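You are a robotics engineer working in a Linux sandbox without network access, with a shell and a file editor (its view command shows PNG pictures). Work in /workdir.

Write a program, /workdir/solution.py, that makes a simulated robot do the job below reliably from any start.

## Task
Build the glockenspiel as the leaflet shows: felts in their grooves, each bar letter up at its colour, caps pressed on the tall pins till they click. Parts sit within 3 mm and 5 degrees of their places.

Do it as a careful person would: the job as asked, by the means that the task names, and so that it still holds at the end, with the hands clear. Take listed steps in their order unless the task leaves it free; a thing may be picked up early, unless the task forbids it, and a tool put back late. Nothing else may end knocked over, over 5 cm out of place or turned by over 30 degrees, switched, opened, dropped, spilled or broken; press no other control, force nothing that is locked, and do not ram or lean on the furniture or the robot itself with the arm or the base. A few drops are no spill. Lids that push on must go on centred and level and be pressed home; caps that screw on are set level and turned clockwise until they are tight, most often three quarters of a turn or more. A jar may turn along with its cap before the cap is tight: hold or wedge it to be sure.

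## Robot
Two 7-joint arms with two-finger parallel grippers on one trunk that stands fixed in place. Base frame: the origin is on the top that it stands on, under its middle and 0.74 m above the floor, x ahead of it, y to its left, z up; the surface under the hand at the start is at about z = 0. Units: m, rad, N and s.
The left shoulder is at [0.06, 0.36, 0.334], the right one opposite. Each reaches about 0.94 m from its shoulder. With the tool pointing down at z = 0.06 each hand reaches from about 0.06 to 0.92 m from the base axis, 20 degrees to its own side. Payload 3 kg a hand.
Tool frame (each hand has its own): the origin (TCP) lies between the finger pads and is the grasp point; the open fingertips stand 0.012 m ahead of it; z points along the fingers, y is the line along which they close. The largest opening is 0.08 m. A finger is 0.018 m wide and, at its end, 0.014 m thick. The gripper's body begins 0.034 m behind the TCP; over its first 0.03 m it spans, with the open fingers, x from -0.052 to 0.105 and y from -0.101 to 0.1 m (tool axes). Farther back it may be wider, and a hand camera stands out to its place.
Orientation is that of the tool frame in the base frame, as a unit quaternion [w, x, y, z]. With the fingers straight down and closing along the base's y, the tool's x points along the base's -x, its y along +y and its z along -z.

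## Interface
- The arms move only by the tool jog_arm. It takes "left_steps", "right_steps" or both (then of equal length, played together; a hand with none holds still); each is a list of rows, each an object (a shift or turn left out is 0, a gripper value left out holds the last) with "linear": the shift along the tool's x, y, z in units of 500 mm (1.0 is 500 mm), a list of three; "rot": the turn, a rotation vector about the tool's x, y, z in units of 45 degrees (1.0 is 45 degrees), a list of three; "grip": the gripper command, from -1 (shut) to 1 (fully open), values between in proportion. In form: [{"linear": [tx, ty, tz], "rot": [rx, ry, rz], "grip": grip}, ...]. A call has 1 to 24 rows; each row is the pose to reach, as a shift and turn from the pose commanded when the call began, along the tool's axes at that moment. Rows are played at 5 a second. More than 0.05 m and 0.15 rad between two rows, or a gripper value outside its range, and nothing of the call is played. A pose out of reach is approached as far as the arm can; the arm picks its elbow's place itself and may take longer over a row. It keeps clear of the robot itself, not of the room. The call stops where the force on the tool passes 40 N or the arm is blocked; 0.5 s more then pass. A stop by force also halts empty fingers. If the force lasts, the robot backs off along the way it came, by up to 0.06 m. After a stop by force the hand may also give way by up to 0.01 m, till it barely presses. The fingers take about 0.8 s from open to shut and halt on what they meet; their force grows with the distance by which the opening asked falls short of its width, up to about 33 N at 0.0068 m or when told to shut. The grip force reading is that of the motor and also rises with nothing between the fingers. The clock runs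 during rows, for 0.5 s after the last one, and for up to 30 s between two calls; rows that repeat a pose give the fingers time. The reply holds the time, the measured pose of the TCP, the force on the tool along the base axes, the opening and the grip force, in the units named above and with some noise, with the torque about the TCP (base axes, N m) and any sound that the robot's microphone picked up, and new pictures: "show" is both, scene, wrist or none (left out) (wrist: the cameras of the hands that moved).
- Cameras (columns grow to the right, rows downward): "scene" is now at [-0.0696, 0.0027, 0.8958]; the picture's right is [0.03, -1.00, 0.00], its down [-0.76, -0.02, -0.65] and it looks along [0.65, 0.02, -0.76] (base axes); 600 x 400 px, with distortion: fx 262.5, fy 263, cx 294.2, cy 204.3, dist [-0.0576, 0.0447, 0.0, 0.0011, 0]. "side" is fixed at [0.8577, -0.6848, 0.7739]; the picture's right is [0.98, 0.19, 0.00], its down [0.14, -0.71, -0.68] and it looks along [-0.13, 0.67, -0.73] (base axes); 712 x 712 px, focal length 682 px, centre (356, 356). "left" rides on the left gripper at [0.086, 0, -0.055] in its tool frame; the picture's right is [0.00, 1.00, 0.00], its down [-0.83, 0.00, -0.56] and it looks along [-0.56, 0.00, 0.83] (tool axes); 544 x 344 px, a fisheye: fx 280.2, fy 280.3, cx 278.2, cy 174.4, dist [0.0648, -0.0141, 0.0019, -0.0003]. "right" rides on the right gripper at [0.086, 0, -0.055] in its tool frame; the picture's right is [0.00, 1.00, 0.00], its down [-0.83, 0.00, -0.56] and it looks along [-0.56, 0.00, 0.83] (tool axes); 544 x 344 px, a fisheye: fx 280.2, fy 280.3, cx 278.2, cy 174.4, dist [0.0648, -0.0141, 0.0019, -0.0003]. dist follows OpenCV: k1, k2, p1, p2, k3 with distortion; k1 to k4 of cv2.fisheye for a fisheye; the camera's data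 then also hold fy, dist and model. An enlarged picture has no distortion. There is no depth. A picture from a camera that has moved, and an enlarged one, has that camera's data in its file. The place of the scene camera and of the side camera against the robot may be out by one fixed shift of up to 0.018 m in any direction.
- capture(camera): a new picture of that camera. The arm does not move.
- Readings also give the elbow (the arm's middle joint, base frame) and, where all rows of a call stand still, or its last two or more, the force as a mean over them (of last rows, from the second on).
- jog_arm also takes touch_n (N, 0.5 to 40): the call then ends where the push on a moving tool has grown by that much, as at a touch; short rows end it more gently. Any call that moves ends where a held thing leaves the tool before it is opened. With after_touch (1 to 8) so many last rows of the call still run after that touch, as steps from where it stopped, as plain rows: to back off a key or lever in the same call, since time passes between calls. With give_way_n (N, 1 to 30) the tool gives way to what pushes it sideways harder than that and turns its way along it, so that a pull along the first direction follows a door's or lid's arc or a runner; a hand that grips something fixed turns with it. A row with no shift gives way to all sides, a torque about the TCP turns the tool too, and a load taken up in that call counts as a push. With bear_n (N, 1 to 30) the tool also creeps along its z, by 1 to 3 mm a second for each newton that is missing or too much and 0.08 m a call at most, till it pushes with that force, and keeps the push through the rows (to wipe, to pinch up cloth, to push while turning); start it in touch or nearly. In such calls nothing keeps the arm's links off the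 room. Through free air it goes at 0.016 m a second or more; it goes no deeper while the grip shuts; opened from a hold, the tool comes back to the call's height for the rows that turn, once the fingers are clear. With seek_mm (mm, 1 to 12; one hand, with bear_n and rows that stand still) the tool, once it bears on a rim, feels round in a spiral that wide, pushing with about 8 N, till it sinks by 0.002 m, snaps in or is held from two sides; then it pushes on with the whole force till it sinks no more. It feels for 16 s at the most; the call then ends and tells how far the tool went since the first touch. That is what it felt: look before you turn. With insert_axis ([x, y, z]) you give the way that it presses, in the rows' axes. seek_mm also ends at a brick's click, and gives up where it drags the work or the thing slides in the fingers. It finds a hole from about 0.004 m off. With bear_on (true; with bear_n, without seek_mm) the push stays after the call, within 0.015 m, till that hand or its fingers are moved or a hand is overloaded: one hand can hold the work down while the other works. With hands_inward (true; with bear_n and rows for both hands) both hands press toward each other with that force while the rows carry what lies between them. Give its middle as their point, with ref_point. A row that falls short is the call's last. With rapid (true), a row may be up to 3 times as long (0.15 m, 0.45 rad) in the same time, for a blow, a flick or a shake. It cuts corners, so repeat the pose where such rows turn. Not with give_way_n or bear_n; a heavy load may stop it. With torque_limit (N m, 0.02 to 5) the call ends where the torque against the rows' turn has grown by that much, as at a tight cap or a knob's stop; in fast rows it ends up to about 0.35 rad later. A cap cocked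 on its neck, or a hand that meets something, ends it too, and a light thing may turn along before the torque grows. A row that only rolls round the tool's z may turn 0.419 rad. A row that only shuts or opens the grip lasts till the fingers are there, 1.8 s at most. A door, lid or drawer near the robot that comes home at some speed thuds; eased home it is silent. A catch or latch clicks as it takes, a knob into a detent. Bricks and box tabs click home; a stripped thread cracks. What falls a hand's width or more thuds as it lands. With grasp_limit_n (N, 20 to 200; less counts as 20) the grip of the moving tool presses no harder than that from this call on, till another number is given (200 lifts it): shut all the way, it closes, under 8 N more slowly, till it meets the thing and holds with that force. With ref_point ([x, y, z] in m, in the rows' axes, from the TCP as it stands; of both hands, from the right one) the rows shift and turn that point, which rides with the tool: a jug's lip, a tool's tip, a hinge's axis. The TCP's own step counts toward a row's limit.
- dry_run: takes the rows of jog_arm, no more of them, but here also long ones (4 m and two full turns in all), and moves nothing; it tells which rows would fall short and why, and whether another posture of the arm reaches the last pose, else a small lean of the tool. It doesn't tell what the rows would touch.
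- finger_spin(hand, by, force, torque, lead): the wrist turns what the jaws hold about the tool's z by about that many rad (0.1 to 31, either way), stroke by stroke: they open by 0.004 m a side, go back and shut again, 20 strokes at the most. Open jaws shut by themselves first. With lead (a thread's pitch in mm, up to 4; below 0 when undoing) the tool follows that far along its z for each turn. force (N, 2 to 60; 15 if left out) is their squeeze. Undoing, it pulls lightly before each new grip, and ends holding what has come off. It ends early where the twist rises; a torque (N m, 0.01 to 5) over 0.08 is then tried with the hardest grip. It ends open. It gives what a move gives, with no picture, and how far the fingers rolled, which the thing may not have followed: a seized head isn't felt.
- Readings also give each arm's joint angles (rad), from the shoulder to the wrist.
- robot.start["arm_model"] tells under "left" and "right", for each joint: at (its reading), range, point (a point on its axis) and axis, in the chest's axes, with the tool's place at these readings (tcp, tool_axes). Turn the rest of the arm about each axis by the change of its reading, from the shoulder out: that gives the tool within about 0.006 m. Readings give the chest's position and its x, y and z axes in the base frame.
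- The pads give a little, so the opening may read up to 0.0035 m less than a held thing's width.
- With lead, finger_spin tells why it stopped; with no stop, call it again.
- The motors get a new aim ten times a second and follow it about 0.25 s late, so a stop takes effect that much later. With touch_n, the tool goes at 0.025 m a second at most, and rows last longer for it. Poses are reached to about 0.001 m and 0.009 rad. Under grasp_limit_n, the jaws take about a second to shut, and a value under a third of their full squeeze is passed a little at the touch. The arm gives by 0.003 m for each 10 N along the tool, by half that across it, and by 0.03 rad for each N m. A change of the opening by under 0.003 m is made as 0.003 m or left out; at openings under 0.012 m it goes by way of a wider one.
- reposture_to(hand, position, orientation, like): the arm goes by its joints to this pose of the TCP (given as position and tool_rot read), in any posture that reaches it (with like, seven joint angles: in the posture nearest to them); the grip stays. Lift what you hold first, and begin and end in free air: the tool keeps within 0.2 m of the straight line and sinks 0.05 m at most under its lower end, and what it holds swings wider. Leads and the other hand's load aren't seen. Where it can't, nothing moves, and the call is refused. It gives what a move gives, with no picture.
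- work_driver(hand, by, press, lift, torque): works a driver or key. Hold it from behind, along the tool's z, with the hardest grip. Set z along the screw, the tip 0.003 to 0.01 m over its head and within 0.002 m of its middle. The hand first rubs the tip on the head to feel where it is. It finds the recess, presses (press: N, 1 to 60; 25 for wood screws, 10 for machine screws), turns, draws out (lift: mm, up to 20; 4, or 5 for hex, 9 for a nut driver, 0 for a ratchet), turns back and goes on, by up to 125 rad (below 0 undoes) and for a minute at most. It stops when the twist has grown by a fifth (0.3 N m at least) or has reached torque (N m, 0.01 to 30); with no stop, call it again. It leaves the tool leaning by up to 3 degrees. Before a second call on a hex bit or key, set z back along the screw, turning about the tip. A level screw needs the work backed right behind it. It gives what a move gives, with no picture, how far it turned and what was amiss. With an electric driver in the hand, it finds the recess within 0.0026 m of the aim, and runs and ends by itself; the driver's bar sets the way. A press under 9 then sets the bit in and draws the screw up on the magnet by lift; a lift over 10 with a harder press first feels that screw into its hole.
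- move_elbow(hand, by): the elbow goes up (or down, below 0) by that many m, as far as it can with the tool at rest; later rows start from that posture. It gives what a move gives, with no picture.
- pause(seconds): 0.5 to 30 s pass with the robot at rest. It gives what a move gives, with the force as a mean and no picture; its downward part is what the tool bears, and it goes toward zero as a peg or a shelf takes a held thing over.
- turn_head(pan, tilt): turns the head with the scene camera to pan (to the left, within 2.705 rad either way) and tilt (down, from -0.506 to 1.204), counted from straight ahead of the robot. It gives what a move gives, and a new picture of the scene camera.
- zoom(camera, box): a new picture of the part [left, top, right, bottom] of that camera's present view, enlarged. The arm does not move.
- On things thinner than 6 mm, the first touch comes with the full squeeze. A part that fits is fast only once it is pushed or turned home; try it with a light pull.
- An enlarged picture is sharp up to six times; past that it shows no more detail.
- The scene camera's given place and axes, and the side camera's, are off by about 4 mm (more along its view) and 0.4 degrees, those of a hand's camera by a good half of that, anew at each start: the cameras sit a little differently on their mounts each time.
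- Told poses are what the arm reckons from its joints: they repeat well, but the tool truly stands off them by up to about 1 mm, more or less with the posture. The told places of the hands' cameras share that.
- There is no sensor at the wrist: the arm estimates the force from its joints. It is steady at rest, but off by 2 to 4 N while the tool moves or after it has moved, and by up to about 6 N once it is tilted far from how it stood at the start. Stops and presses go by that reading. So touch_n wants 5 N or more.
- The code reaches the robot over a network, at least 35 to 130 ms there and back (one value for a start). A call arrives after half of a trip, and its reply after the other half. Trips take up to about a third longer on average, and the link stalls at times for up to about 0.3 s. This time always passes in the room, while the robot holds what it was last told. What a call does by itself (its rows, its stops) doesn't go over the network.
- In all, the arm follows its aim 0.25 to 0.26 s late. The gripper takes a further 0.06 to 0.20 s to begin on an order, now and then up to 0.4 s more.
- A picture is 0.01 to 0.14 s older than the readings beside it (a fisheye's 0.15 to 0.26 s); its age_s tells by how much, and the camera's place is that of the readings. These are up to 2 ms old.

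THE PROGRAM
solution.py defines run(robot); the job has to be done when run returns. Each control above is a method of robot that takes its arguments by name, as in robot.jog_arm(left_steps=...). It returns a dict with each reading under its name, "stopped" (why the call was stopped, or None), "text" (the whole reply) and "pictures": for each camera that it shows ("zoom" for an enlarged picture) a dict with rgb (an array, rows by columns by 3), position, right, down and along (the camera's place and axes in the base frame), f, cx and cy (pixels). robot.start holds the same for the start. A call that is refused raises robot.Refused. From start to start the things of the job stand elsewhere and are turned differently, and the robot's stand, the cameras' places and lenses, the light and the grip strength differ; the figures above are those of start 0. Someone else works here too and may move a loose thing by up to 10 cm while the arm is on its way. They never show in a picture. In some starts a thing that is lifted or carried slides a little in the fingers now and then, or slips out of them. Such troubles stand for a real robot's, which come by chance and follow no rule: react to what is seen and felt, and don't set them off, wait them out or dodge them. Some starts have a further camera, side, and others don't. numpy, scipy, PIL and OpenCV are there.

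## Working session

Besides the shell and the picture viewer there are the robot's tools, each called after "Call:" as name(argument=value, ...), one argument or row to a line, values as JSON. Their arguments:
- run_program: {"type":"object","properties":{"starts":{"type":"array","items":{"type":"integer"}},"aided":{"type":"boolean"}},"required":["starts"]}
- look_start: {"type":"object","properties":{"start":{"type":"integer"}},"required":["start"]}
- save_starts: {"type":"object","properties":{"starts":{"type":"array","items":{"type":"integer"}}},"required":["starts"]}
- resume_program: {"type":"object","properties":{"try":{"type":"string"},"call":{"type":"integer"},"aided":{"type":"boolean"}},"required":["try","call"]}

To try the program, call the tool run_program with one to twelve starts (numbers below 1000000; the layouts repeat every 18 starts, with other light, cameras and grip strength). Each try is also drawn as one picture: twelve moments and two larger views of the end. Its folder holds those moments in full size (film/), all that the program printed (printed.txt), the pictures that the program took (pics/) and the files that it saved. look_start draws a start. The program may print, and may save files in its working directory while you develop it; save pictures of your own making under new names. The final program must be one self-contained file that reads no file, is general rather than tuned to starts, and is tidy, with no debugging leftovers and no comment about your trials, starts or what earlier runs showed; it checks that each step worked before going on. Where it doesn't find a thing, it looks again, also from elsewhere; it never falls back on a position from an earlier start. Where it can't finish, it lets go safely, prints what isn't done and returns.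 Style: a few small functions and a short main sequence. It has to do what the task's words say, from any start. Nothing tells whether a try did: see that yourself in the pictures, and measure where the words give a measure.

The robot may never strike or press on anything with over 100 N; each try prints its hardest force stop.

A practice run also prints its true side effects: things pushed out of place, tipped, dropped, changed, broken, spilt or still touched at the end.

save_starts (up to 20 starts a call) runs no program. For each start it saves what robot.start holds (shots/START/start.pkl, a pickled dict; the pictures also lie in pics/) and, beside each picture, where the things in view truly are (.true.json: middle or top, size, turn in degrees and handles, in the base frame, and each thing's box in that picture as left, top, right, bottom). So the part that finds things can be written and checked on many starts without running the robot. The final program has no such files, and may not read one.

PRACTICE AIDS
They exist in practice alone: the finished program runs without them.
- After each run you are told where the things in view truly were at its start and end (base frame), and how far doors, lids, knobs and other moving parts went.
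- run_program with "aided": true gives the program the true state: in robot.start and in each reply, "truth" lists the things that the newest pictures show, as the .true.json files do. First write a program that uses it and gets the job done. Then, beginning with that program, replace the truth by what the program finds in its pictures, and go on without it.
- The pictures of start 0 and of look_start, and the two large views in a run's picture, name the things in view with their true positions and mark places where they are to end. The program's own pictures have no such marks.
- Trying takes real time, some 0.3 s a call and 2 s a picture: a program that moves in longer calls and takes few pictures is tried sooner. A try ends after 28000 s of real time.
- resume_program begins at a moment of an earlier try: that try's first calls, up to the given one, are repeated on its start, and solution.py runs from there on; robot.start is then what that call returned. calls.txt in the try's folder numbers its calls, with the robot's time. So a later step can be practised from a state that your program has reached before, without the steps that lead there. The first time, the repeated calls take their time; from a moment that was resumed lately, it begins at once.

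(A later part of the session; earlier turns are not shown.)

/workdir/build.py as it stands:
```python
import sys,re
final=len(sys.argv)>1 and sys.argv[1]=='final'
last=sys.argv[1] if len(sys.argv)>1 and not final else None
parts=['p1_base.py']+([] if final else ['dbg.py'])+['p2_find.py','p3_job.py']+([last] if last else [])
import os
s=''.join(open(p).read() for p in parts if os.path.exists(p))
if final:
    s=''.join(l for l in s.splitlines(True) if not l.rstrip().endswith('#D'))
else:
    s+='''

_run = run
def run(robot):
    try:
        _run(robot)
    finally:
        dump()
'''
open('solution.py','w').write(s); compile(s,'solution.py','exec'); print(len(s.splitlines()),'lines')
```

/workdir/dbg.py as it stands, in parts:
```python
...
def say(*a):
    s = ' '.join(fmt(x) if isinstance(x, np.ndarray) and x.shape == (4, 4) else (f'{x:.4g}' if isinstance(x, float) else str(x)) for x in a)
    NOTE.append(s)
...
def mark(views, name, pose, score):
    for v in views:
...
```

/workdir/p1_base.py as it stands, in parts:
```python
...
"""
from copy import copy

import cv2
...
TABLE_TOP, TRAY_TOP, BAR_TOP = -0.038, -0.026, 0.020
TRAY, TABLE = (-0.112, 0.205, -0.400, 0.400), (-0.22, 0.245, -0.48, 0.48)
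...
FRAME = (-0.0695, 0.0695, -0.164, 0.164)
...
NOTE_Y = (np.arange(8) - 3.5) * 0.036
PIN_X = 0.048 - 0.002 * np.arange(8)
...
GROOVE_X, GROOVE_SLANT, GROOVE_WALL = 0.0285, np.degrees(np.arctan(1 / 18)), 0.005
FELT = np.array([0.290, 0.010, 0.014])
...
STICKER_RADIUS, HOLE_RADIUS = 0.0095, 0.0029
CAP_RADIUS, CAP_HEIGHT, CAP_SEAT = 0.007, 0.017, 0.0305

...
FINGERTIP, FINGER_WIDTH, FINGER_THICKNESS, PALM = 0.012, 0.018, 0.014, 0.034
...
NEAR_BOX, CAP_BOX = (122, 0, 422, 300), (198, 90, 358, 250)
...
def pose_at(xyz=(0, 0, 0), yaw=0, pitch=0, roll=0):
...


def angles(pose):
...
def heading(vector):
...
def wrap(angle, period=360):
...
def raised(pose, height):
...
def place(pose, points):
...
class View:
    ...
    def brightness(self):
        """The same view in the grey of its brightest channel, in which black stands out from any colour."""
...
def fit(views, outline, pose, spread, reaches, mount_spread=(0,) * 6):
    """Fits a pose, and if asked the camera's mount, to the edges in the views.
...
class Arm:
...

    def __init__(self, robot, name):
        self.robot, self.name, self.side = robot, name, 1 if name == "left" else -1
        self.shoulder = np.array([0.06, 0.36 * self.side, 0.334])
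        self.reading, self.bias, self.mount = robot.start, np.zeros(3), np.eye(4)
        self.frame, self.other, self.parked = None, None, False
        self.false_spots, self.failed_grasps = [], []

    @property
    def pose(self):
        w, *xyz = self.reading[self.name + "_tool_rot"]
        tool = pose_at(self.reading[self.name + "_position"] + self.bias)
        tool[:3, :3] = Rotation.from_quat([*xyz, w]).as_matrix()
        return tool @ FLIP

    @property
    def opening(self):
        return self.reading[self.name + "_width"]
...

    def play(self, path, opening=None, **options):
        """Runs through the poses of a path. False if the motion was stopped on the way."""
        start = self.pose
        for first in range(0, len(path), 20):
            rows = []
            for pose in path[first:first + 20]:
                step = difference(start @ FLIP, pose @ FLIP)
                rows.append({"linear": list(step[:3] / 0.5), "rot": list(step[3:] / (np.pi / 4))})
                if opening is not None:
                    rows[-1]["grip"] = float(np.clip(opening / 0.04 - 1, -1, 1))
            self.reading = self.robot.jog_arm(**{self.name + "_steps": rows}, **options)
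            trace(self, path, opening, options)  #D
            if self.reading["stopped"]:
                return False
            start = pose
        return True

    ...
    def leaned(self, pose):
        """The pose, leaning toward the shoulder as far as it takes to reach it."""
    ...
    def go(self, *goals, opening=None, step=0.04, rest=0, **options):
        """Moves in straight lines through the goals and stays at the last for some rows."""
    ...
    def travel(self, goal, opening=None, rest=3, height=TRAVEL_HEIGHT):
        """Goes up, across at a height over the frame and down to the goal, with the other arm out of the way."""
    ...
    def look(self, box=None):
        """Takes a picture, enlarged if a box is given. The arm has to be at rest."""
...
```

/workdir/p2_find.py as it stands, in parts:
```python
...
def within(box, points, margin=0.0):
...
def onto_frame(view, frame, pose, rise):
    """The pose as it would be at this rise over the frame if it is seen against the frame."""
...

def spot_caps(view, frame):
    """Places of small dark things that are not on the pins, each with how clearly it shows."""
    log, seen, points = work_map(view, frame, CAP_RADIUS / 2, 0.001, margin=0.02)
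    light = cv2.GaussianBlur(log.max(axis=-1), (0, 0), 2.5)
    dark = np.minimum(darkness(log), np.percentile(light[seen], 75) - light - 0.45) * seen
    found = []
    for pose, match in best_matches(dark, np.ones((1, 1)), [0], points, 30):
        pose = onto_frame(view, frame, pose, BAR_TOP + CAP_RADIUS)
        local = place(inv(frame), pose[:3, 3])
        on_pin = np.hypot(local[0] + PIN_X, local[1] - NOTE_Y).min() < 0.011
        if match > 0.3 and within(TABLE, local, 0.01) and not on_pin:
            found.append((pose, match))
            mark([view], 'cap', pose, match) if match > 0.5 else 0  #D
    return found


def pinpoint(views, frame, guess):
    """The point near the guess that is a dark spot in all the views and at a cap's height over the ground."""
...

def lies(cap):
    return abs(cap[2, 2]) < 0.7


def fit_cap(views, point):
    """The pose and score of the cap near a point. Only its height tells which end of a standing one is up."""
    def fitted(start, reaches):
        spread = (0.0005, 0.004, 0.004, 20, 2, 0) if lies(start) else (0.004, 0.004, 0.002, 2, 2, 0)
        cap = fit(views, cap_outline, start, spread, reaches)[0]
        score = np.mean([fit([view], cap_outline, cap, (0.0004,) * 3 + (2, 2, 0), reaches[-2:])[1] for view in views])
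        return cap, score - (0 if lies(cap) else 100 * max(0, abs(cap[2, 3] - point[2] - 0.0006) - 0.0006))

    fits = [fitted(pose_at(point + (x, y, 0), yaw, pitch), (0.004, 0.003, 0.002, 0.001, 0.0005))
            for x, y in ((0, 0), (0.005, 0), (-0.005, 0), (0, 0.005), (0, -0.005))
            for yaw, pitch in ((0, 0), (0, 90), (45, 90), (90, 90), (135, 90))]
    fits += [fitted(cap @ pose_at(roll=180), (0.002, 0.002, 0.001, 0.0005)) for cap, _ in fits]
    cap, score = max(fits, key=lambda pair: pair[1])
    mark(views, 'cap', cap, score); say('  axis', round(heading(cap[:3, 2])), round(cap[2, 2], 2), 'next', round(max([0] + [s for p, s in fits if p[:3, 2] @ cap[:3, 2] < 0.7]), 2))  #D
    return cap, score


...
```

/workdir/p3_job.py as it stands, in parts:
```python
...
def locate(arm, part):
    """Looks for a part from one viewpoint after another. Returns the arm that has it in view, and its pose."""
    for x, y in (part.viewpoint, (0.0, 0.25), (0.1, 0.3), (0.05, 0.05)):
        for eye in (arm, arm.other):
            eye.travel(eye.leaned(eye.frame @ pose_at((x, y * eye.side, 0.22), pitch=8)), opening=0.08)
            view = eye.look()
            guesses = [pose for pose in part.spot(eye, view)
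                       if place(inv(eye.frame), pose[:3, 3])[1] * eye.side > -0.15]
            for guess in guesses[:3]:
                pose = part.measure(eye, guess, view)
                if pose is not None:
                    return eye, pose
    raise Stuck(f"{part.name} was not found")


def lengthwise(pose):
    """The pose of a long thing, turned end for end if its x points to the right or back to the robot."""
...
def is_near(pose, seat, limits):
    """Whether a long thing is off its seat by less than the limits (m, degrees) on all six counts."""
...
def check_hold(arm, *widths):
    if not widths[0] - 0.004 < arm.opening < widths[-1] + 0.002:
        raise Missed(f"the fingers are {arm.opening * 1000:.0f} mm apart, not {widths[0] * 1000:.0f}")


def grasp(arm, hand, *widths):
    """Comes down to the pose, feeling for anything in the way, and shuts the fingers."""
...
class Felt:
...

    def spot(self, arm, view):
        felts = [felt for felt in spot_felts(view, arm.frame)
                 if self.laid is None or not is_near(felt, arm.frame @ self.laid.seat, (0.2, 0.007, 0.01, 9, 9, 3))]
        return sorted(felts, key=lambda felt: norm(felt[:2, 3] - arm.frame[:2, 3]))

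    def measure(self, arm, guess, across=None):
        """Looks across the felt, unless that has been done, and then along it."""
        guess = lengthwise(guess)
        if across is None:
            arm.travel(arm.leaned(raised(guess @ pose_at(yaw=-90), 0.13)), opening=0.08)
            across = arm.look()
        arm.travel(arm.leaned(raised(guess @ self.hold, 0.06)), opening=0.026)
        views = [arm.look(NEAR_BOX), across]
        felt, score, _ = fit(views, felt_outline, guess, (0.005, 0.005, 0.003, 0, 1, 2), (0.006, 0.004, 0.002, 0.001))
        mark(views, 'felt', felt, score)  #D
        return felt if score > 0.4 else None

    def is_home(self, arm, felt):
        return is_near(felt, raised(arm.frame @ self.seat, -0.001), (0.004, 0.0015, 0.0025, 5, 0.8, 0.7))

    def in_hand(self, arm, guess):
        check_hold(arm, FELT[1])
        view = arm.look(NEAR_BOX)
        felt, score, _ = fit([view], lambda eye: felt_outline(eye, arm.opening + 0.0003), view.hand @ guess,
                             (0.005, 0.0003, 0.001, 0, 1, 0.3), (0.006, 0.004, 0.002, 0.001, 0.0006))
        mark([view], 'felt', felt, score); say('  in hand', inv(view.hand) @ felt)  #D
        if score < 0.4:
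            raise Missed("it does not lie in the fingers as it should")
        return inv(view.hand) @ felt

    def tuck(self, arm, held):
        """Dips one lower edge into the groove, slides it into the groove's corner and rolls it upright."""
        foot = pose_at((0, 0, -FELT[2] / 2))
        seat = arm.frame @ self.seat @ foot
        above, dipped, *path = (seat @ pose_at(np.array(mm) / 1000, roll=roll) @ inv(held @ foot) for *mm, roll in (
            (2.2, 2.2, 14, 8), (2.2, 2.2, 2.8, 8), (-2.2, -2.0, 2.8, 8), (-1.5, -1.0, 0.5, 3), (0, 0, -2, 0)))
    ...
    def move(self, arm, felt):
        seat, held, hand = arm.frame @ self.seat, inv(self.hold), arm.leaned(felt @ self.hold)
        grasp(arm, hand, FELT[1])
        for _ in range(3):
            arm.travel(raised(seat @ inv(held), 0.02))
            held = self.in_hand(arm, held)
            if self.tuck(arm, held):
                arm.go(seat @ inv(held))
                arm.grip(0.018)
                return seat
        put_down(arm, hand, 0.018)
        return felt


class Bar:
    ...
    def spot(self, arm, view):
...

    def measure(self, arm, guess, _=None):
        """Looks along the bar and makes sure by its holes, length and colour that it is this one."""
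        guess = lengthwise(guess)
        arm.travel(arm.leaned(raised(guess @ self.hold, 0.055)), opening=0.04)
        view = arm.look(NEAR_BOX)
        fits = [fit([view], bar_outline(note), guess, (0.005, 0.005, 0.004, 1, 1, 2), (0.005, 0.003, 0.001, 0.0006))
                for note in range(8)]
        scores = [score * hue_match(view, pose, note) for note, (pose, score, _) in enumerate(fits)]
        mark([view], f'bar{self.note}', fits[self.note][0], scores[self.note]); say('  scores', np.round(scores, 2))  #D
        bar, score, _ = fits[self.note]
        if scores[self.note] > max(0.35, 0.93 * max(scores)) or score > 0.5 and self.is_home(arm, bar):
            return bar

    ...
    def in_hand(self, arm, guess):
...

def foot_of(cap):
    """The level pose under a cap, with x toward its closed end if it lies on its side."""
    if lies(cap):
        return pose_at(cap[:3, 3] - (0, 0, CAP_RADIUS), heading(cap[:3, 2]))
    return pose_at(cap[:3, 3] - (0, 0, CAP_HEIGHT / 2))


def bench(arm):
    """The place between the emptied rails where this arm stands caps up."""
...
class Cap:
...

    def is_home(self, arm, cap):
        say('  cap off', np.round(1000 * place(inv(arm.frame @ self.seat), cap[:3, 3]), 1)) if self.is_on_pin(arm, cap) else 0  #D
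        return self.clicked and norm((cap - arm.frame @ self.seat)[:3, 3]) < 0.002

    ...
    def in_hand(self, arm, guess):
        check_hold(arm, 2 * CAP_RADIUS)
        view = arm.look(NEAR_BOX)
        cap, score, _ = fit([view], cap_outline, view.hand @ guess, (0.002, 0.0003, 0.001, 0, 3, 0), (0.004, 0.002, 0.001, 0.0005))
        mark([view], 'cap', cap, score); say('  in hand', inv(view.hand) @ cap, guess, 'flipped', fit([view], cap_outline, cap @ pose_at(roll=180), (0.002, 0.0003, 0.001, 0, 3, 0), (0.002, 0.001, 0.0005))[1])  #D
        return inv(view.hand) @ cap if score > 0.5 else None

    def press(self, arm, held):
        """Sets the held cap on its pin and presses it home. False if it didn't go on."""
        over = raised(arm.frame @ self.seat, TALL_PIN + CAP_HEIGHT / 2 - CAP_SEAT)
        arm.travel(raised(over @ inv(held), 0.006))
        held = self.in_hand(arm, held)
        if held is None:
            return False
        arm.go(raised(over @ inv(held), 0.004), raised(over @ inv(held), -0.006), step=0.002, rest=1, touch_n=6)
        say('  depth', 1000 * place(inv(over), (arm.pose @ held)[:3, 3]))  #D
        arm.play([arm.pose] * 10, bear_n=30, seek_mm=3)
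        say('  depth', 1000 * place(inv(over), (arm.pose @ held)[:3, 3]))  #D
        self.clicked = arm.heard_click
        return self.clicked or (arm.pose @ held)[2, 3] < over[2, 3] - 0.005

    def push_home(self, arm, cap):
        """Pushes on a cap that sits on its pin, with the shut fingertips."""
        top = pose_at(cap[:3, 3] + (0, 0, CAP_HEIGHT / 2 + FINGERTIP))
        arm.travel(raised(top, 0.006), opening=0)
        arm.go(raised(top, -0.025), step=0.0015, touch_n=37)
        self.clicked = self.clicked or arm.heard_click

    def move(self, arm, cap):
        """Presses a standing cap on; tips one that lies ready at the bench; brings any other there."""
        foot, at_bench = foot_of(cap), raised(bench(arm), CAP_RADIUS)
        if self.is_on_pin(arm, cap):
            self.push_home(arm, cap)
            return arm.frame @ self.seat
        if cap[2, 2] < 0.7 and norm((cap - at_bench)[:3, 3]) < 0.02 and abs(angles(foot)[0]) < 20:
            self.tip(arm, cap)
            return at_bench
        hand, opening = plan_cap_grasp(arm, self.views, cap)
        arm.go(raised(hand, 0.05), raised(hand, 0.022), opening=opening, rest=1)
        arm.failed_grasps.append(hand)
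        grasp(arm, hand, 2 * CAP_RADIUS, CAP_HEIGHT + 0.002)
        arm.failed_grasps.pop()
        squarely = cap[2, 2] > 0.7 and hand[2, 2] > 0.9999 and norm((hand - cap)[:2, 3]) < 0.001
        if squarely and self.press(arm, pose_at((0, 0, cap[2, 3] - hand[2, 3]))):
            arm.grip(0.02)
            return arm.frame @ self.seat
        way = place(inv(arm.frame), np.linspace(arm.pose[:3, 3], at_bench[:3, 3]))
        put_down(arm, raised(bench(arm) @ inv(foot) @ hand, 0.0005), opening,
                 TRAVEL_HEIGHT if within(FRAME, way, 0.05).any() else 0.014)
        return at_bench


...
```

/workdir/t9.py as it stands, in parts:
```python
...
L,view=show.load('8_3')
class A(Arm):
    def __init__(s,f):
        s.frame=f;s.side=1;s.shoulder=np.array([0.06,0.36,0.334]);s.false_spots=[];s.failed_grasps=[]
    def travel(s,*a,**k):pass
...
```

```bash
cd /workdir && python3 - <<'E'
s=open('p3_job.py').read()
a=s.index('def lies(cap)'); b=s.index('def foot_of'); s=s[:a]+s[b:]
# felt
a=s.index('    def measure(self, arm, guess, across=None)'); b=s.index('    def in_hand(self, arm, guess):\n        check_hold(arm, FELT[1])')
s=s[:a]+'''    def measure(self, arm, guess):
        """Looks across the felt from both sides."""
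        guess, views = lengthwise(guess), []
        for turn in (-90, 90):
            arm.travel(arm.leaned(pose_at(guess[:3, 3], angles(guess)[0] + turn) @ pose_at((-0.03, 0, 0.1))), opening=0.08)
            views.append(arm.look())
        felt, score, _ = fit(views, felt_outline, guess, (0.005, 0.005, 0.005, 0, 2, 2), (0.008, 0.005, 0.003, 0.002, 0.001))
        mark(views, 'felt', felt, score)  #D
        return felt if score > 0.55 else None

    def is_home(self, arm, felt):
        return is_near(felt, arm.frame @ self.seat, (0.003, 0.0015, 0.002, 5, 0.7, 0.7))

'''+s[b:]
s=s.replace('''        seat, held, hand = arm.frame @ self.seat, inv(self.hold), arm.leaned(felt @ self.hold)
        grasp(arm, hand, FELT[1])
''','''        seat, held, hand = arm.frame @ self.seat, inv(self.hold), arm.leaned(felt @ self.hold)
        if within(FRAME, place(inv(arm.frame), hand[:3, 3])):
            hand[2, 3] = max(hand[2, 3], arm.frame[2, 3] + GROOVE_WALL + FINGERTIP + 0.0025)
        arm.travel(raised(hand, 0.035), opening=0.026, rest=1)
        grasp(arm, hand, FELT[1])
''')
s=s.replace("def measure(self, arm, guess, _=None):","def measure(self, arm, guess):").replace("part.measure(eye, guess, view)","part.measure(eye, guess)")
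s=s.replace("< widths[-1] + 0.002:","< widths[-1] + 0.0005:")
# cap
a=s.index('    def spot(self, arm, view):\n        """Any loose'); b=s.index('    def is_home(self, arm, cap)')
s=s[:a]+'''    def spot(self, arm, view):
        """Any loose cap will do. One at the bench is in the way, so it comes first."""
        def rank(spot):
            pose, match = spot
            match += 0.5 * (norm((pose - bench(arm))[:3, 3]) < 0.03)
            return match * 0.4 ** (within(FRAME, place(inv(arm.frame), pose[:3, 3]), 0.02) + arm.doubts(pose))

        return [pose for pose, _ in sorted(spot_caps(view, arm.frame), key=rank, reverse=True)]

    def is_on_pin(self, arm, cap):
        return norm((cap - arm.frame @ self.seat)[:2, 3]) < 0.003

    def measure(self, arm, guess):
        """Looks at the place from two sides, and from two others if that has failed before."""
        local, on_pin = place(inv(arm.frame), guess[:3, 3]), self.is_on_pin(arm, guess)
        in_the_open = on_pin or within(TRAY, local, -0.02) and not within(FRAME, local, 0.04)
        toward = 0 if in_the_open else np.clip(wrap(heading(-local) * arm.side + 90) - 90, -140, 0)
        toward += 30 * (arm.doubts(guess) % 3)
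        first, second = (arm.leaned(pose_at(guess[:3, 3] + (0, 0, 0.06), (toward + turn) * arm.side)) for turn in (35, -35))
        arm.travel(first, opening=0.04)
        self.views = [arm.look(CAP_BOX)]
        arm.go(second, rest=3)
        self.views.append(arm.look(CAP_BOX))
        grey = [view.brightness() for view in self.views]
        if on_pin:
            cap, score, _ = fit(grey, cap_outline, guess, (0.001, 0.001, 0.004, 2, 2, 0), (0.005, 0.003, 0.002, 0.001))
            mark(self.views, 'cap', cap, score)  #D
            return cap if score > 0.45 else None
        cap, score = fit_cap(grey, pinpoint(self.views, arm.frame, guess))
        mark(self.views, 'cap', cap, score); say('  local', np.round(place(inv(arm.frame), cap[:3, 3]) * 1000, 1))  #D
        if score > 0.58 and not over_tall_pin(arm.frame, cap, 0.005):
            return cap
        arm.false_spots.append(guess)

'''+s[b:]
s=s.replace('''        cap, score, _ = fit([view], cap_outline, view.hand @ guess, (0.002, 0.0003, 0.001, 0, 3, 0), (0.004, 0.002, 0.001, 0.0005))''','''        cap, score, _ = fit([view.brightness()], cap_outline, view.hand @ guess, (0.002, 0.0003, 0.001, 0, 3, 0), (0.004, 0.002, 0.001, 0.0005))''')
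s=s.replace("""        arm.go(raised(over @ inv(held), 0.004), raised""","""        clicks = arm.clicks
        arm.go(raised(over @ inv(held), 0.004), raised""").replace("self.clicked = arm.heard_click","self.clicked = arm.clicks > clicks")
s=s.replace("""        arm.go(raised(top, -0.025), step=0.0015, touch_n=37)
        self.clicked = self.clicked or arm.heard_click""","""        clicks = arm.clicks
        arm.go(raised(top, -0.025), step=0.0015, touch_n=37)
        self.clicked = self.clicked or arm.clicks > clicks""")
s=s.replace("grasp(arm, hand, 2 * CAP_RADIUS, CAP_HEIGHT + 0.002)","grasp(arm, hand, 2 * CAP_RADIUS, opening - 0.0065)")
open('p3_job.py','w').write(s)

s=open('p2_find.py').read()
s=s.replace('''def spot_caps(view, frame):''','''def over_tall_pin(frame, pose, margin):
    x, y, _ = place(inv(frame), pose[:3, 3])
    return np.hypot(x + PIN_X, y - NOTE_Y).min() < margin


def spot_caps(view, frame):''')
s=s.replace('''        local = place(inv(frame), pose[:3, 3])
        on_pin = np.hypot(local[0] + PIN_X, local[1] - NOTE_Y).min() < 0.011
        if match > 0.3 and within(TABLE, local, 0.01) and not on_pin:''','''        if match > 0.3 and within(TABLE, place(inv(frame), pose[:3, 3]), 0.01) and not over_tall_pin(frame, pose, 0.011):''')
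s=s.replace("    mark(views, 'cap', cap, score); say('  axis'","    say('  axis'")
s=s.replace("points, 30):\n        pose = onto_frame(view, frame, pose, BAR_TOP","points, 50):\n        pose = onto_frame(view, frame, pose, BAR_TOP")
open('p2_find.py','w').write(s)

s=open('p1_base.py').read()
a=s.index('    @property\n    def heard_click'); b=s.index('    def play(self, path')
s=s[:a]+'''    def doubts(self, pose):
        """How often this arm has looked at about this place in vain."""
        return sum(norm((pose - false)[:3, 3]) < 0.012 for false in self.false_spots)

'''+s[b:]
s=s.replace("self.false_spots, self.failed_grasps = [], []","self.false_spots, self.failed_grasps, self.clicks = [], [], 0")
s=s.replace('''            if self.reading["stopped"]:
                return False''','''            self.clicks += bool(re.search(r"heard.*(snap|click)", self.reading["text"]))
            if self.reading["stopped"]:
                return False''').replace("from copy import copy\n","import re\nfrom copy import copy\n")
s=s.replace("0.007, 0.017, 0.0305","0.007, 0.017, 0.0325")
open('p1_base.py','w').write(s)
E
python3 build.py && sed -i 's/s.failed_grasps=\[\]/s.failed_grasps=[];s.clicks=0/' t9.py && python3 t9.py | cut -c1-250
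```

```text
1025 lines
[[0.209, 0.231], [0.207, 0.415], [0.21, 0.278], [0.236, 0.293], [-0.008, 0.114], [0.051, 0.113], [0.046, 0.113]]
[[0.006, 0.29], [0.207, 0.416], [0.21, 0.278], [0.006, 0.114], [0.05, 0.114], [0.032, 0.149], [0.041, 0.149]]
[[0.006, 0.29], [0.207, 0.415], [0.21, 0.278], [0.034, 0.114], [0.002, 0.114], [0.051, 0.114], [-0.008, 0.114]]
61 1.6 0.1   pinpoint 0.55   axis -123 0.04 next 0.57  fit cap [-1, -1] (837.5 300.8 6.9 | -109.95 87.76 12.71) 0.96   local [241.4 291.9 -30.6]   plan (0.67, '(837.5 300.8 12.9 | 57.33 0.00 0.00)', (180, 0, 0, 23))
62 1.6 0.1   pinpoint 0.56   axis -1 0.02 next 0.62  fit cap [-1, -1] (595.3 299.6 19.5 | -0.56 88.72 0.56) 0.92   local [ -0.9 290.2 -18. ]   plan (0.01, '(595.3 299.6 25.5 | -1.11 0.00 0.00)', (0, 0, 0, 0))
63 1.6 0.1   pinpoint 0.56   axis 2 -1 next 0.9  fit cap [-1, -1] (599.6 297.5 18.9 | -0.00 -2.23 -179.94) 0.96   local [  3.5 288.2 -18.6]   plan (0.0, '(599.6 297.5 27.9 | -0.00 0.00 0.00)', (0, 0, 0, 0))
67 1.6 0.1   pinpoint 0.57   axis -24 0.02 next 0.63  fit cap [-1, -1] (816.2 236.2 7.0 | -44.19 88.71 -20.36) 0.89   local [220.1 227.3 -30.6]   plan (4.02, '(821.6 233.8 13.0 | -23.83 0.00 0.00)', (0, 0.006, 0, 144))
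71 1.6 0.1   pinpoint 0.57   axis 79 -0.02 next 0.68  fit cap [-1, -1] (809.9 431.4 6.7 | -95.27 88.92 -174.73) 0.92   local [213.5 422.4 -30.9]   plan (7.47, '(808.8 425.5 12.7 | -100.55 0.00 0.00)', (180, 0.006, 0, 328))
73 1.6 0.1   pinpoint 0.56   axis -52 0.01 next 0.54  fit cap [-1, -1] (816.2 284.0 6.7 | -19.18 89.61 32.59) 0.93   local [220.  275.  -30.8]   plan (6.51, '(819.1 284.4 12.7 | 8.24 0.00 0.00)', (60, 0.003, 0, 137))
```

Call:
run_program(
  starts=[0,3,9,14,12,17],
)

```text
start 0: the program ran to its end; ended at 550 s after 304 calls; force stops 0; side effects: none; picture: runs/010_start0/film.png
truly, at the start (base frame, m): felt strip middle [0.722, 0.01, 0.019], turned 90.0 degrees; felt strip middle [0.769, 0.01, 0.019], turned 90.0 degrees; low c chime bar middle [0.63, -0.28, 0.024], turned -180.0 degrees; d chime bar middle [0.52, -0.28, 0.024], turned -180.0 degrees; e chime bar middle [0.685, -0.28, 0.024], turned 180.0 degrees; f chime bar middle [0.575, -0.28, 0.024], turned -180.0 degrees; g chime bar middle [0.63, 0.3, 0.024], turned -180.0 degrees; a chime bar middle [0.52, 0.3, 0.024], turned -180.0 degrees; b chime bar middle [0.685, 0.3, 0.024], turned -180.0 degrees; high c chime bar middle [0.575, 0.3, 0.024], turned -180.0 degrees; pin cap middle [0.775, -0.194, 0.019], turned 129.0 degrees; pin cap middle [0.81, -0.222, 0.007], turned 117.0 degrees; pin cap middle [0.795, -0.354, 0.019], turned 130.0 degrees; pin cap middle [0.707, -0.4, 0.007], turned -4.0 degrees; pin cap middle [0.758, 0.21, 0.021], turned -90.0 degrees; pin cap middle [0.826, 0.244, 0.007], turned 110.0 degrees
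truly, at the end (base frame, m): felt strip middle [0.567, 0.009, 0.045], turned 87.0 degrees; felt strip middle [0.624, 0.01, 0.045], turned 93.0 degrees; low c chime bar middle [0.596, -0.116, 0.055], turned 90.0 degrees; d chime bar middle [0.596, -0.08, 0.055], turned 90.0 degrees; e chime bar middle [0.595, -0.044, 0.055], turned 90.0 degrees; f chime bar middle [0.595, -0.008, 0.055], turned 90.0 degrees; g chime bar middle [0.596, 0.028, 0.055], turned 90.0 degrees; a chime bar middle [0.596, 0.064, 0.055], turned 90.0 degrees; b chime bar middle [0.621, 0.208, 0.015], turned 100.0 degrees; high c chime bar middle [0.575, 0.3, 0.024], turned 180.0 degrees; pin cap middle [0.775, -0.194, 0.019], turned 129.0 degrees; pin cap middle [0.81, -0.222, 0.007], turned 117.0 degrees; pin cap middle [0.795, -0.354, 0.019], turned 130.0 degrees; pin cap middle [0.707, -0.4, 0.007], turned -4.0 degrees; pin cap middle [0.758, 0.21, 0.021], turned -90.0 degrees; pin cap middle [0.826, 0.244, 0.007], turned 110.0 degrees
the near felt: the fingers met something on the way down; looking again
bar B: the left arm stopped: stopped in row 9 (left hand): the held thing left the tool; the commanded pose is now the measured one; looking again
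bar B: the fingers met something on the way down; looking again
bar B: the fingers met something on the way down; looking again
bar B: the fingers met something on the way down; looking again
bar B: the fingers met something on the way down; looking again
bar B: the fingers met something on the way down; looking again
bar B: the fingers met something on the way down; looking again
bar B: the fingers met something on the way down; looking again
bar B: the fingers met something on the way down; looking again
bar B: the fingers met something on the way down; looking again
bar B: the fingers met something on the way down; looking again
bar B: the fingers met something on the way down; looking again
bar B: the fingers met something on the way down; looking again
bar B: the fingers met something on the way down; looking again
Stopped: bar B could not be fitted. Not done: bar B, bar high C, the cap of high C, the cap of B, the cap of A, the cap of G, the cap of F, the cap of E, the cap of D, the cap of low C.

start 3: the program ran to its end; ended at 1030 s after 549 calls; force stops 0; side effects: none; picture: runs/010_start3/film.png
truly, at the start (base frame, m): felt strip middle [0.722, 0.01, 0.019], turned 90.0 degrees; felt strip middle [0.769, 0.01, 0.019], turned 90.0 degrees; low c chime bar middle [0.63, -0.28, 0.024], turned 180.0 degrees; d chime bar middle [0.52, -0.28, 0.024], turned 180.0 degrees; e chime bar middle [0.685, -0.28, 0.024], turned 180.0 degrees; f chime bar middle [0.575, -0.28, 0.024], turned 180.0 degrees; g chime bar middle [0.63, 0.3, 0.024], turned 180.0 degrees; a chime bar middle [0.52, 0.3, 0.024], turned 180.0 degrees; b chime bar middle [0.685, 0.3, 0.024], turned 180.0 degrees; high c chime bar middle [0.575, 0.3, 0.024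], turned 180.0 degrees; pin cap middle [0.758, -0.19, 0.021], turned -90.0 degrees; pin cap middle [0.73, -0.219, 0.019], turned -29.0 degrees; pin cap middle [0.787, -0.31, 0.019], turned 158.0 degrees; pin cap middle [0.786, -0.415, 0.007], turned -14.0 degrees; pin cap middle [0.816, 0.236, 0.007], turned -25.0 degrees; pin cap middle [0.816, 0.284, 0.007], turned 40.0 degrees
truly, at the end (base frame, m): felt strip middle [0.566, 0.009, 0.045], turned 87.0 degrees; felt strip middle [0.623, 0.011, 0.045], turned 93.0 degrees; low c chime bar middle [0.594, -0.116, 0.055], turned 90.0 degrees; d chime bar middle [0.594, -0.081, 0.055], turned 90.0 degrees; e chime bar middle [0.595, -0.044, 0.055], turned 90.0 degrees; f chime bar middle [0.594, -0.008, 0.055], turned 90.0 degrees; g chime bar middle [0.595, 0.027, 0.055], turned 89.0 degrees; a chime bar middle [0.595, 0.064, 0.055], turned 89.0 degrees; b chime bar middle [0.595, 0.1, 0.055], turned 90.0 degrees; high c chime bar middle [0.595, 0.136, 0.055], turned 90.0 degrees; pin cap middle [0.55, -0.044, 0.071], turned -90.0 degrees; pin cap middle [0.548, -0.08, 0.071], turned -121.0 degrees; pin cap middle [0.546, -0.116, 0.071], turned -175.0 degrees; pin cap middle [0.552, -0.008, 0.071], turned 21.0 degrees; pin cap middle [0.558, 0.1, 0.071], turned 143.0 degrees; pin cap middle [0.556, 0.064, 0.071], turned 106.0 degrees
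the cap of G: the left arm stopped: stopped in row 20 (left hand): the held thing left the tool; the commanded pose is now the measured one; looking again

start 9: the program ran to its end; ended at 349 s after 165 calls; force stops 0; side effects: none; picture: runs/010_start9/film.png
truly, at the start (base frame, m): felt strip middle [0.722, 0.01, 0.019], turned 90.0 degrees; felt strip middle [0.769, 0.01, 0.019], turned 90.0 degrees; low c chime bar middle [0.63, -0.28, 0.024], turned 180.0 degrees; d chime bar middle [0.52, -0.28, 0.024], turned 180.0 degrees; e chime bar middle [0.685, -0.28, 0.024], turned 180.0 degrees; f chime bar middle [0.575, -0.28, 0.024], turned 180.0 degrees; g chime bar middle [0.63, 0.3, 0.024], turned 180.0 degrees; a chime bar middle [0.52, 0.3, 0.024], turned 180.0 degrees; b chime bar middle [0.685, 0.3, 0.024], turned 180.0 degrees; high c chime bar middle [0.575, 0.3, 0.024], turned 180.0 degrees; pin cap middle [0.742, -0.239, 0.019], turned -71.0 degrees; pin cap middle [0.719, -0.274, 0.019], turned 122.0 degrees; pin cap middle [0.814, -0.362, 0.009], turned 19.0 degrees; pin cap middle [0.817, -0.401, 0.007], turned -134.0 degrees; pin cap middle [0.758, 0.21, 0.021], turned -90.0 degrees; pin cap middle [0.817, 0.239, 0.007], turned -99.0 degrees
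truly, at the end (base frame, m): felt strip middle [0.566, 0.01, 0.045], turned 87.0 degrees; felt strip middle [0.653, 0.009, 0.055], turned 69.0 degrees; low c chime bar middle [0.63, -0.28, 0.024], turned -180.0 degrees; d chime bar middle [0.52, -0.28, 0.024], turned -180.0 degrees; e chime bar middle [0.685, -0.28, 0.024], turned 180.0 degrees; f chime bar middle [0.575, -0.28, 0.024], turned -180.0 degrees; g chime bar middle [0.63, 0.3, 0.024], turned -180.0 degrees; a chime bar middle [0.52, 0.3, 0.024], turned -180.0 degrees; b chime bar middle [0.685, 0.3, 0.024], turned -180.0 degrees; high c chime bar middle [0.575, 0.3, 0.024], turned -180.0 degrees; pin cap middle [0.739, -0.24, 0.019], turned -159.0 degrees; pin cap middle [0.716, -0.276, 0.019], turned -149.0 degrees; pin cap middle [0.814, -0.362, 0.009], turned 19.0 degrees; pin cap middle [0.817, -0.401, 0.007], turned -134.0 degrees; pin cap middle [0.758, 0.21, 0.021], turned -90.0 degrees; pin cap middle [0.817, 0.239, 0.007], turned -99.0 degrees
the near felt: the fingers met something on the way down; looking again
the far felt: the fingers are 12 mm apart, not 10; looking again
Stopped: the far felt was not found. Not done: the far felt, bar low C, bar D, bar E, bar F, bar G, bar A, bar B, bar high C, the cap of high C, the cap of B, the cap of A, the cap of G, the cap of F, the cap of E, the cap of D, the cap of low C.

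start 14: the program ran to its end; ended at 1222 s after 634 calls; force stops 0; side effects: none; picture: runs/010_start14/film.png
truly, at the start (base frame, m): felt strip middle [0.722, 0.01, 0.019], turned 90.0 degrees; felt strip middle [0.769, 0.01, 0.019], turned 90.0 degrees; low c chime bar middle [0.63, -0.28, 0.024], turned -180.0 degrees; d chime bar middle [0.52, -0.28, 0.024], turned -180.0 degrees; e chime bar middle [0.685, -0.28, 0.024], turned 180.0 degrees; f chime bar middle [0.575, -0.28, 0.024], turned -180.0 degrees; g chime bar middle [0.63, 0.3, 0.024], turned -180.0 degrees; a chime bar middle [0.52, 0.3, 0.024], turned -180.0 degrees; b chime bar middle [0.685, 0.3, 0.024], turned -180.0 degrees; high c chime bar middle [0.575, 0.3, 0.024], turned -180.0 degrees; pin cap middle [0.779, -0.193, 0.019], turned 144.0 degrees; pin cap middle [0.73, -0.276, 0.019], turned -121.0 degrees; pin cap middle [0.784, -0.31, 0.019], turned -179.0 degrees; pin cap middle [0.719, -0.446, 0.007], turned -103.0 degrees; pin cap middle [0.758, 0.21, 0.021], turned -90.0 degrees; pin cap middle [0.808, 0.245, 0.007], turned 14.0 degrees
truly, at the end (base frame, m): felt strip middle [0.565, 0.01, 0.045], turned 87.0 degrees; felt strip middle [0.623, 0.01, 0.045], turned 93.0 degrees; low c chime bar middle [0.595, -0.117, 0.055], turned 90.0 degrees; d chime bar middle [0.595, -0.08, 0.055], turned 90.0 degrees; e chime bar middle [0.595, -0.044, 0.055], turned 90.0 degrees; f chime bar middle [0.595, -0.008, 0.055], turned 90.0 degrees; g chime bar middle [0.595, 0.028, 0.055], turned 90.0 degrees; a chime bar middle [0.595, 0.063, 0.055], turned 90.0 degrees; b chime bar middle [0.595, 0.099, 0.055], turned 90.0 degrees; high c chime bar middle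 [0.595, 0.136, 0.055], turned 90.0 degrees; pin cap middle [0.553, -0.008, 0.071], turned -177.0 degrees; pin cap middle [0.551, -0.044, 0.071], turned -113.0 degrees; pin cap middle [0.549, -0.08, 0.071], turned -118.0 degrees; pin cap middle [0.719, -0.448, 0.007], turned -101.0 degrees; pin cap middle [0.561, 0.136, 0.071], turned -112.0 degrees; pin cap middle [0.555, 0.028, 0.071], turned 118.0 degrees
the cap of low C: the fingers met something on the way down; looking again
the cap of low C: the fingers met something on the way down; looking again
the cap of low C: the fingers met something on the way down; looking again
the cap of low C: the fingers met something on the way down; looking again
the cap of low C: the fingers met something on the way down; looking again
the cap of low C: the fingers met something on the way down; looking again
the cap of low C: the fingers met something on the way down; looking again
the cap of low C: the fingers met something on the way down; looking again
the cap of low C: the fingers met something on the way down; looking again
the cap of low C: the fingers met something on the way down; looking again
the cap of low C: the fingers met something on the way down; looking again
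the cap of low C: the fingers met something on the way down; looking again
the cap of low C: the fingers met something on the way down; looking again
the cap of low C: the fingers met something on the way down; looking again
Stopped: the cap of low C could not be fitted. Not done: the cap of low C.

start 12: the program ran to its end; ended at 1080 s after 575 calls; force stops 0; side effects: none; picture: runs/010_start12/film.png
truly, at the start (base frame, m): felt strip middle [0.722, 0.06, 0.019], turned 90.0 degrees; felt strip middle [0.773, 0.026, 0.019], turned 101.0 degrees; low c chime bar middle [0.63, -0.23, 0.024], turned 180.0 degrees; d chime bar middle [0.52, -0.23, 0.024], turned 180.0 degrees; e chime bar middle [0.685, -0.23, 0.024], turned 180.0 degrees; f chime bar middle [0.575, -0.23, 0.024], turned 180.0 degrees; g chime bar middle [0.63, 0.35, 0.024], turned 180.0 degrees; a chime bar middle [0.52, 0.35, 0.024], turned 180.0 degrees; b chime bar middle [0.685, 0.35, 0.024], turned 180.0 degrees; high c chime bar middle [0.575, 0.35, 0.024], turned 180.0 degrees; pin cap middle [0.758, -0.14, 0.021], turned -90.0 degrees; pin cap middle [0.793, -0.157, 0.019], turned 170.0 degrees; pin cap middle [0.798, -0.228, 0.019], turned -124.0 degrees; pin cap middle [0.795, -0.274, 0.019], turned -164.0 degrees; pin cap middle [0.814, 0.254, 0.007], turned -66.0 degrees; pin cap middle [0.816, 0.308, 0.007], turned -47.0 degrees
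truly, at the end (base frame, m): felt strip middle [0.566, 0.059, 0.045], turned 87.0 degrees; felt strip middle [0.623, 0.059, 0.045], turned 93.0 degrees; low c chime bar middle [0.595, -0.067, 0.055], turned 90.0 degrees; d chime bar middle [0.595, -0.03, 0.055], turned 90.0 degrees; e chime bar middle [0.595, 0.006, 0.055], turned 90.0 degrees; f chime bar middle [0.595, 0.042, 0.055], turned 90.0 degrees; g chime bar middle [0.595, 0.077, 0.055], turned 90.0 degrees; a chime bar middle [0.596, 0.115, 0.055], turned 90.0 degrees; b chime bar middle [0.596, 0.15, 0.055], turned 89.0 degrees; high c chime bar middle [0.596, 0.186, 0.055], turned 90.0 degrees; pin cap middle [0.553, 0.042, 0.071], turned -89.0 degrees; pin cap middle [0.551, 0.006, 0.071], turned -117.0 degrees; pin cap middle [0.549, -0.03, 0.071], turned -78.0 degrees; pin cap middle [0.547, -0.066, 0.071], turned -118.0 degrees; pin cap middle [0.559, 0.15, 0.071], turned 144.0 degrees; pin cap middle [0.557, 0.114, 0.071], turned 153.0 degrees
bar E: the right arm stopped: stopped in row 1 (right hand): the held thing left the tool; the commanded pose is now the measured one; looking again
the cap of D: the right arm stopped: stopped in row 3 (right hand): the held thing left the tool; the commanded pose is now the measured one; looking again

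start 17: the program ran to its end; ended at 1098 s after 596 calls; force stops 0; side effects: none; picture: runs/010_start17/film.png
truly, at the start (base frame, m): felt strip middle [0.722, 0.01, 0.019], turned 90.0 degrees; felt strip middle [0.769, 0.01, 0.019], turned 90.0 degrees; low c chime bar middle [0.63, -0.28, 0.024], turned 180.0 degrees; d chime bar middle [0.52, -0.28, 0.024], turned 180.0 degrees; e chime bar middle [0.685, -0.28, 0.024], turned 180.0 degrees; f chime bar middle [0.575, -0.28, 0.024], turned 180.0 degrees; g chime bar middle [0.63, 0.3, 0.024], turned 180.0 degrees; a chime bar middle [0.52, 0.3, 0.024], turned 180.0 degrees; b chime bar middle [0.685, 0.3, 0.024], turned 180.0 degrees; high c chime bar middle [0.575, 0.3, 0.024], turned 180.0 degrees; pin cap middle [0.816, -0.184, 0.007], turned 25.0 degrees; pin cap middle [0.837, -0.287, 0.007], turned 134.0 degrees; pin cap middle [0.745, -0.297, 0.019], turned -134.0 degrees; pin cap middle [0.745, -0.408, 0.007], turned -59.0 degrees; pin cap middle [0.758, 0.21, 0.021], turned -90.0 degrees; pin cap middle [0.779, 0.254, 0.019], turned 152.0 degrees
truly, at the end (base frame, m): felt strip middle [0.566, 0.009, 0.045], turned 87.0 degrees; felt strip middle [0.623, 0.01, 0.045], turned 93.0 degrees; low c chime bar middle [0.594, -0.117, 0.055], turned 90.0 degrees; d chime bar middle [0.595, -0.08, 0.055], turned 90.0 degrees; e chime bar middle [0.595, -0.045, 0.055], turned 90.0 degrees; f chime bar middle [0.595, -0.008, 0.055], turned 90.0 degrees; g chime bar middle [0.595, 0.028, 0.055], turned 90.0 degrees; a chime bar middle [0.595, 0.064, 0.055], turned 90.0 degrees; b chime bar middle [0.595, 0.1, 0.055], turned 90.0 degrees; high c chime bar middle [0.595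, 0.136, 0.055], turned 90.0 degrees; pin cap middle [0.553, -0.009, 0.071], turned -174.0 degrees; pin cap middle [0.547, -0.117, 0.071], turned -99.0 degrees; pin cap middle [0.549, -0.081, 0.071], turned -120.0 degrees; pin cap middle [0.551, -0.045, 0.071], turned 150.0 degrees; pin cap middle [0.561, 0.135, 0.071], turned -102.0 degrees; pin cap middle [0.555, 0.027, 0.071], turned 150.0 degrees
bar D: the right arm stopped: stopped in row 12 (right hand): the held thing left the tool; the commanded pose is now the measured one; looking again
bar D: the fingers are 29 mm apart, not 24; looking again
bar D: the fingers are 29 mm apart, not 24; looking again
bar D: the fingers are 30 mm apart, not 24; looking again
bar B: the left arm stopped: stopped in row 3 (left hand): the held thing left the tool; the commanded pose is now the measured one; looking again
```

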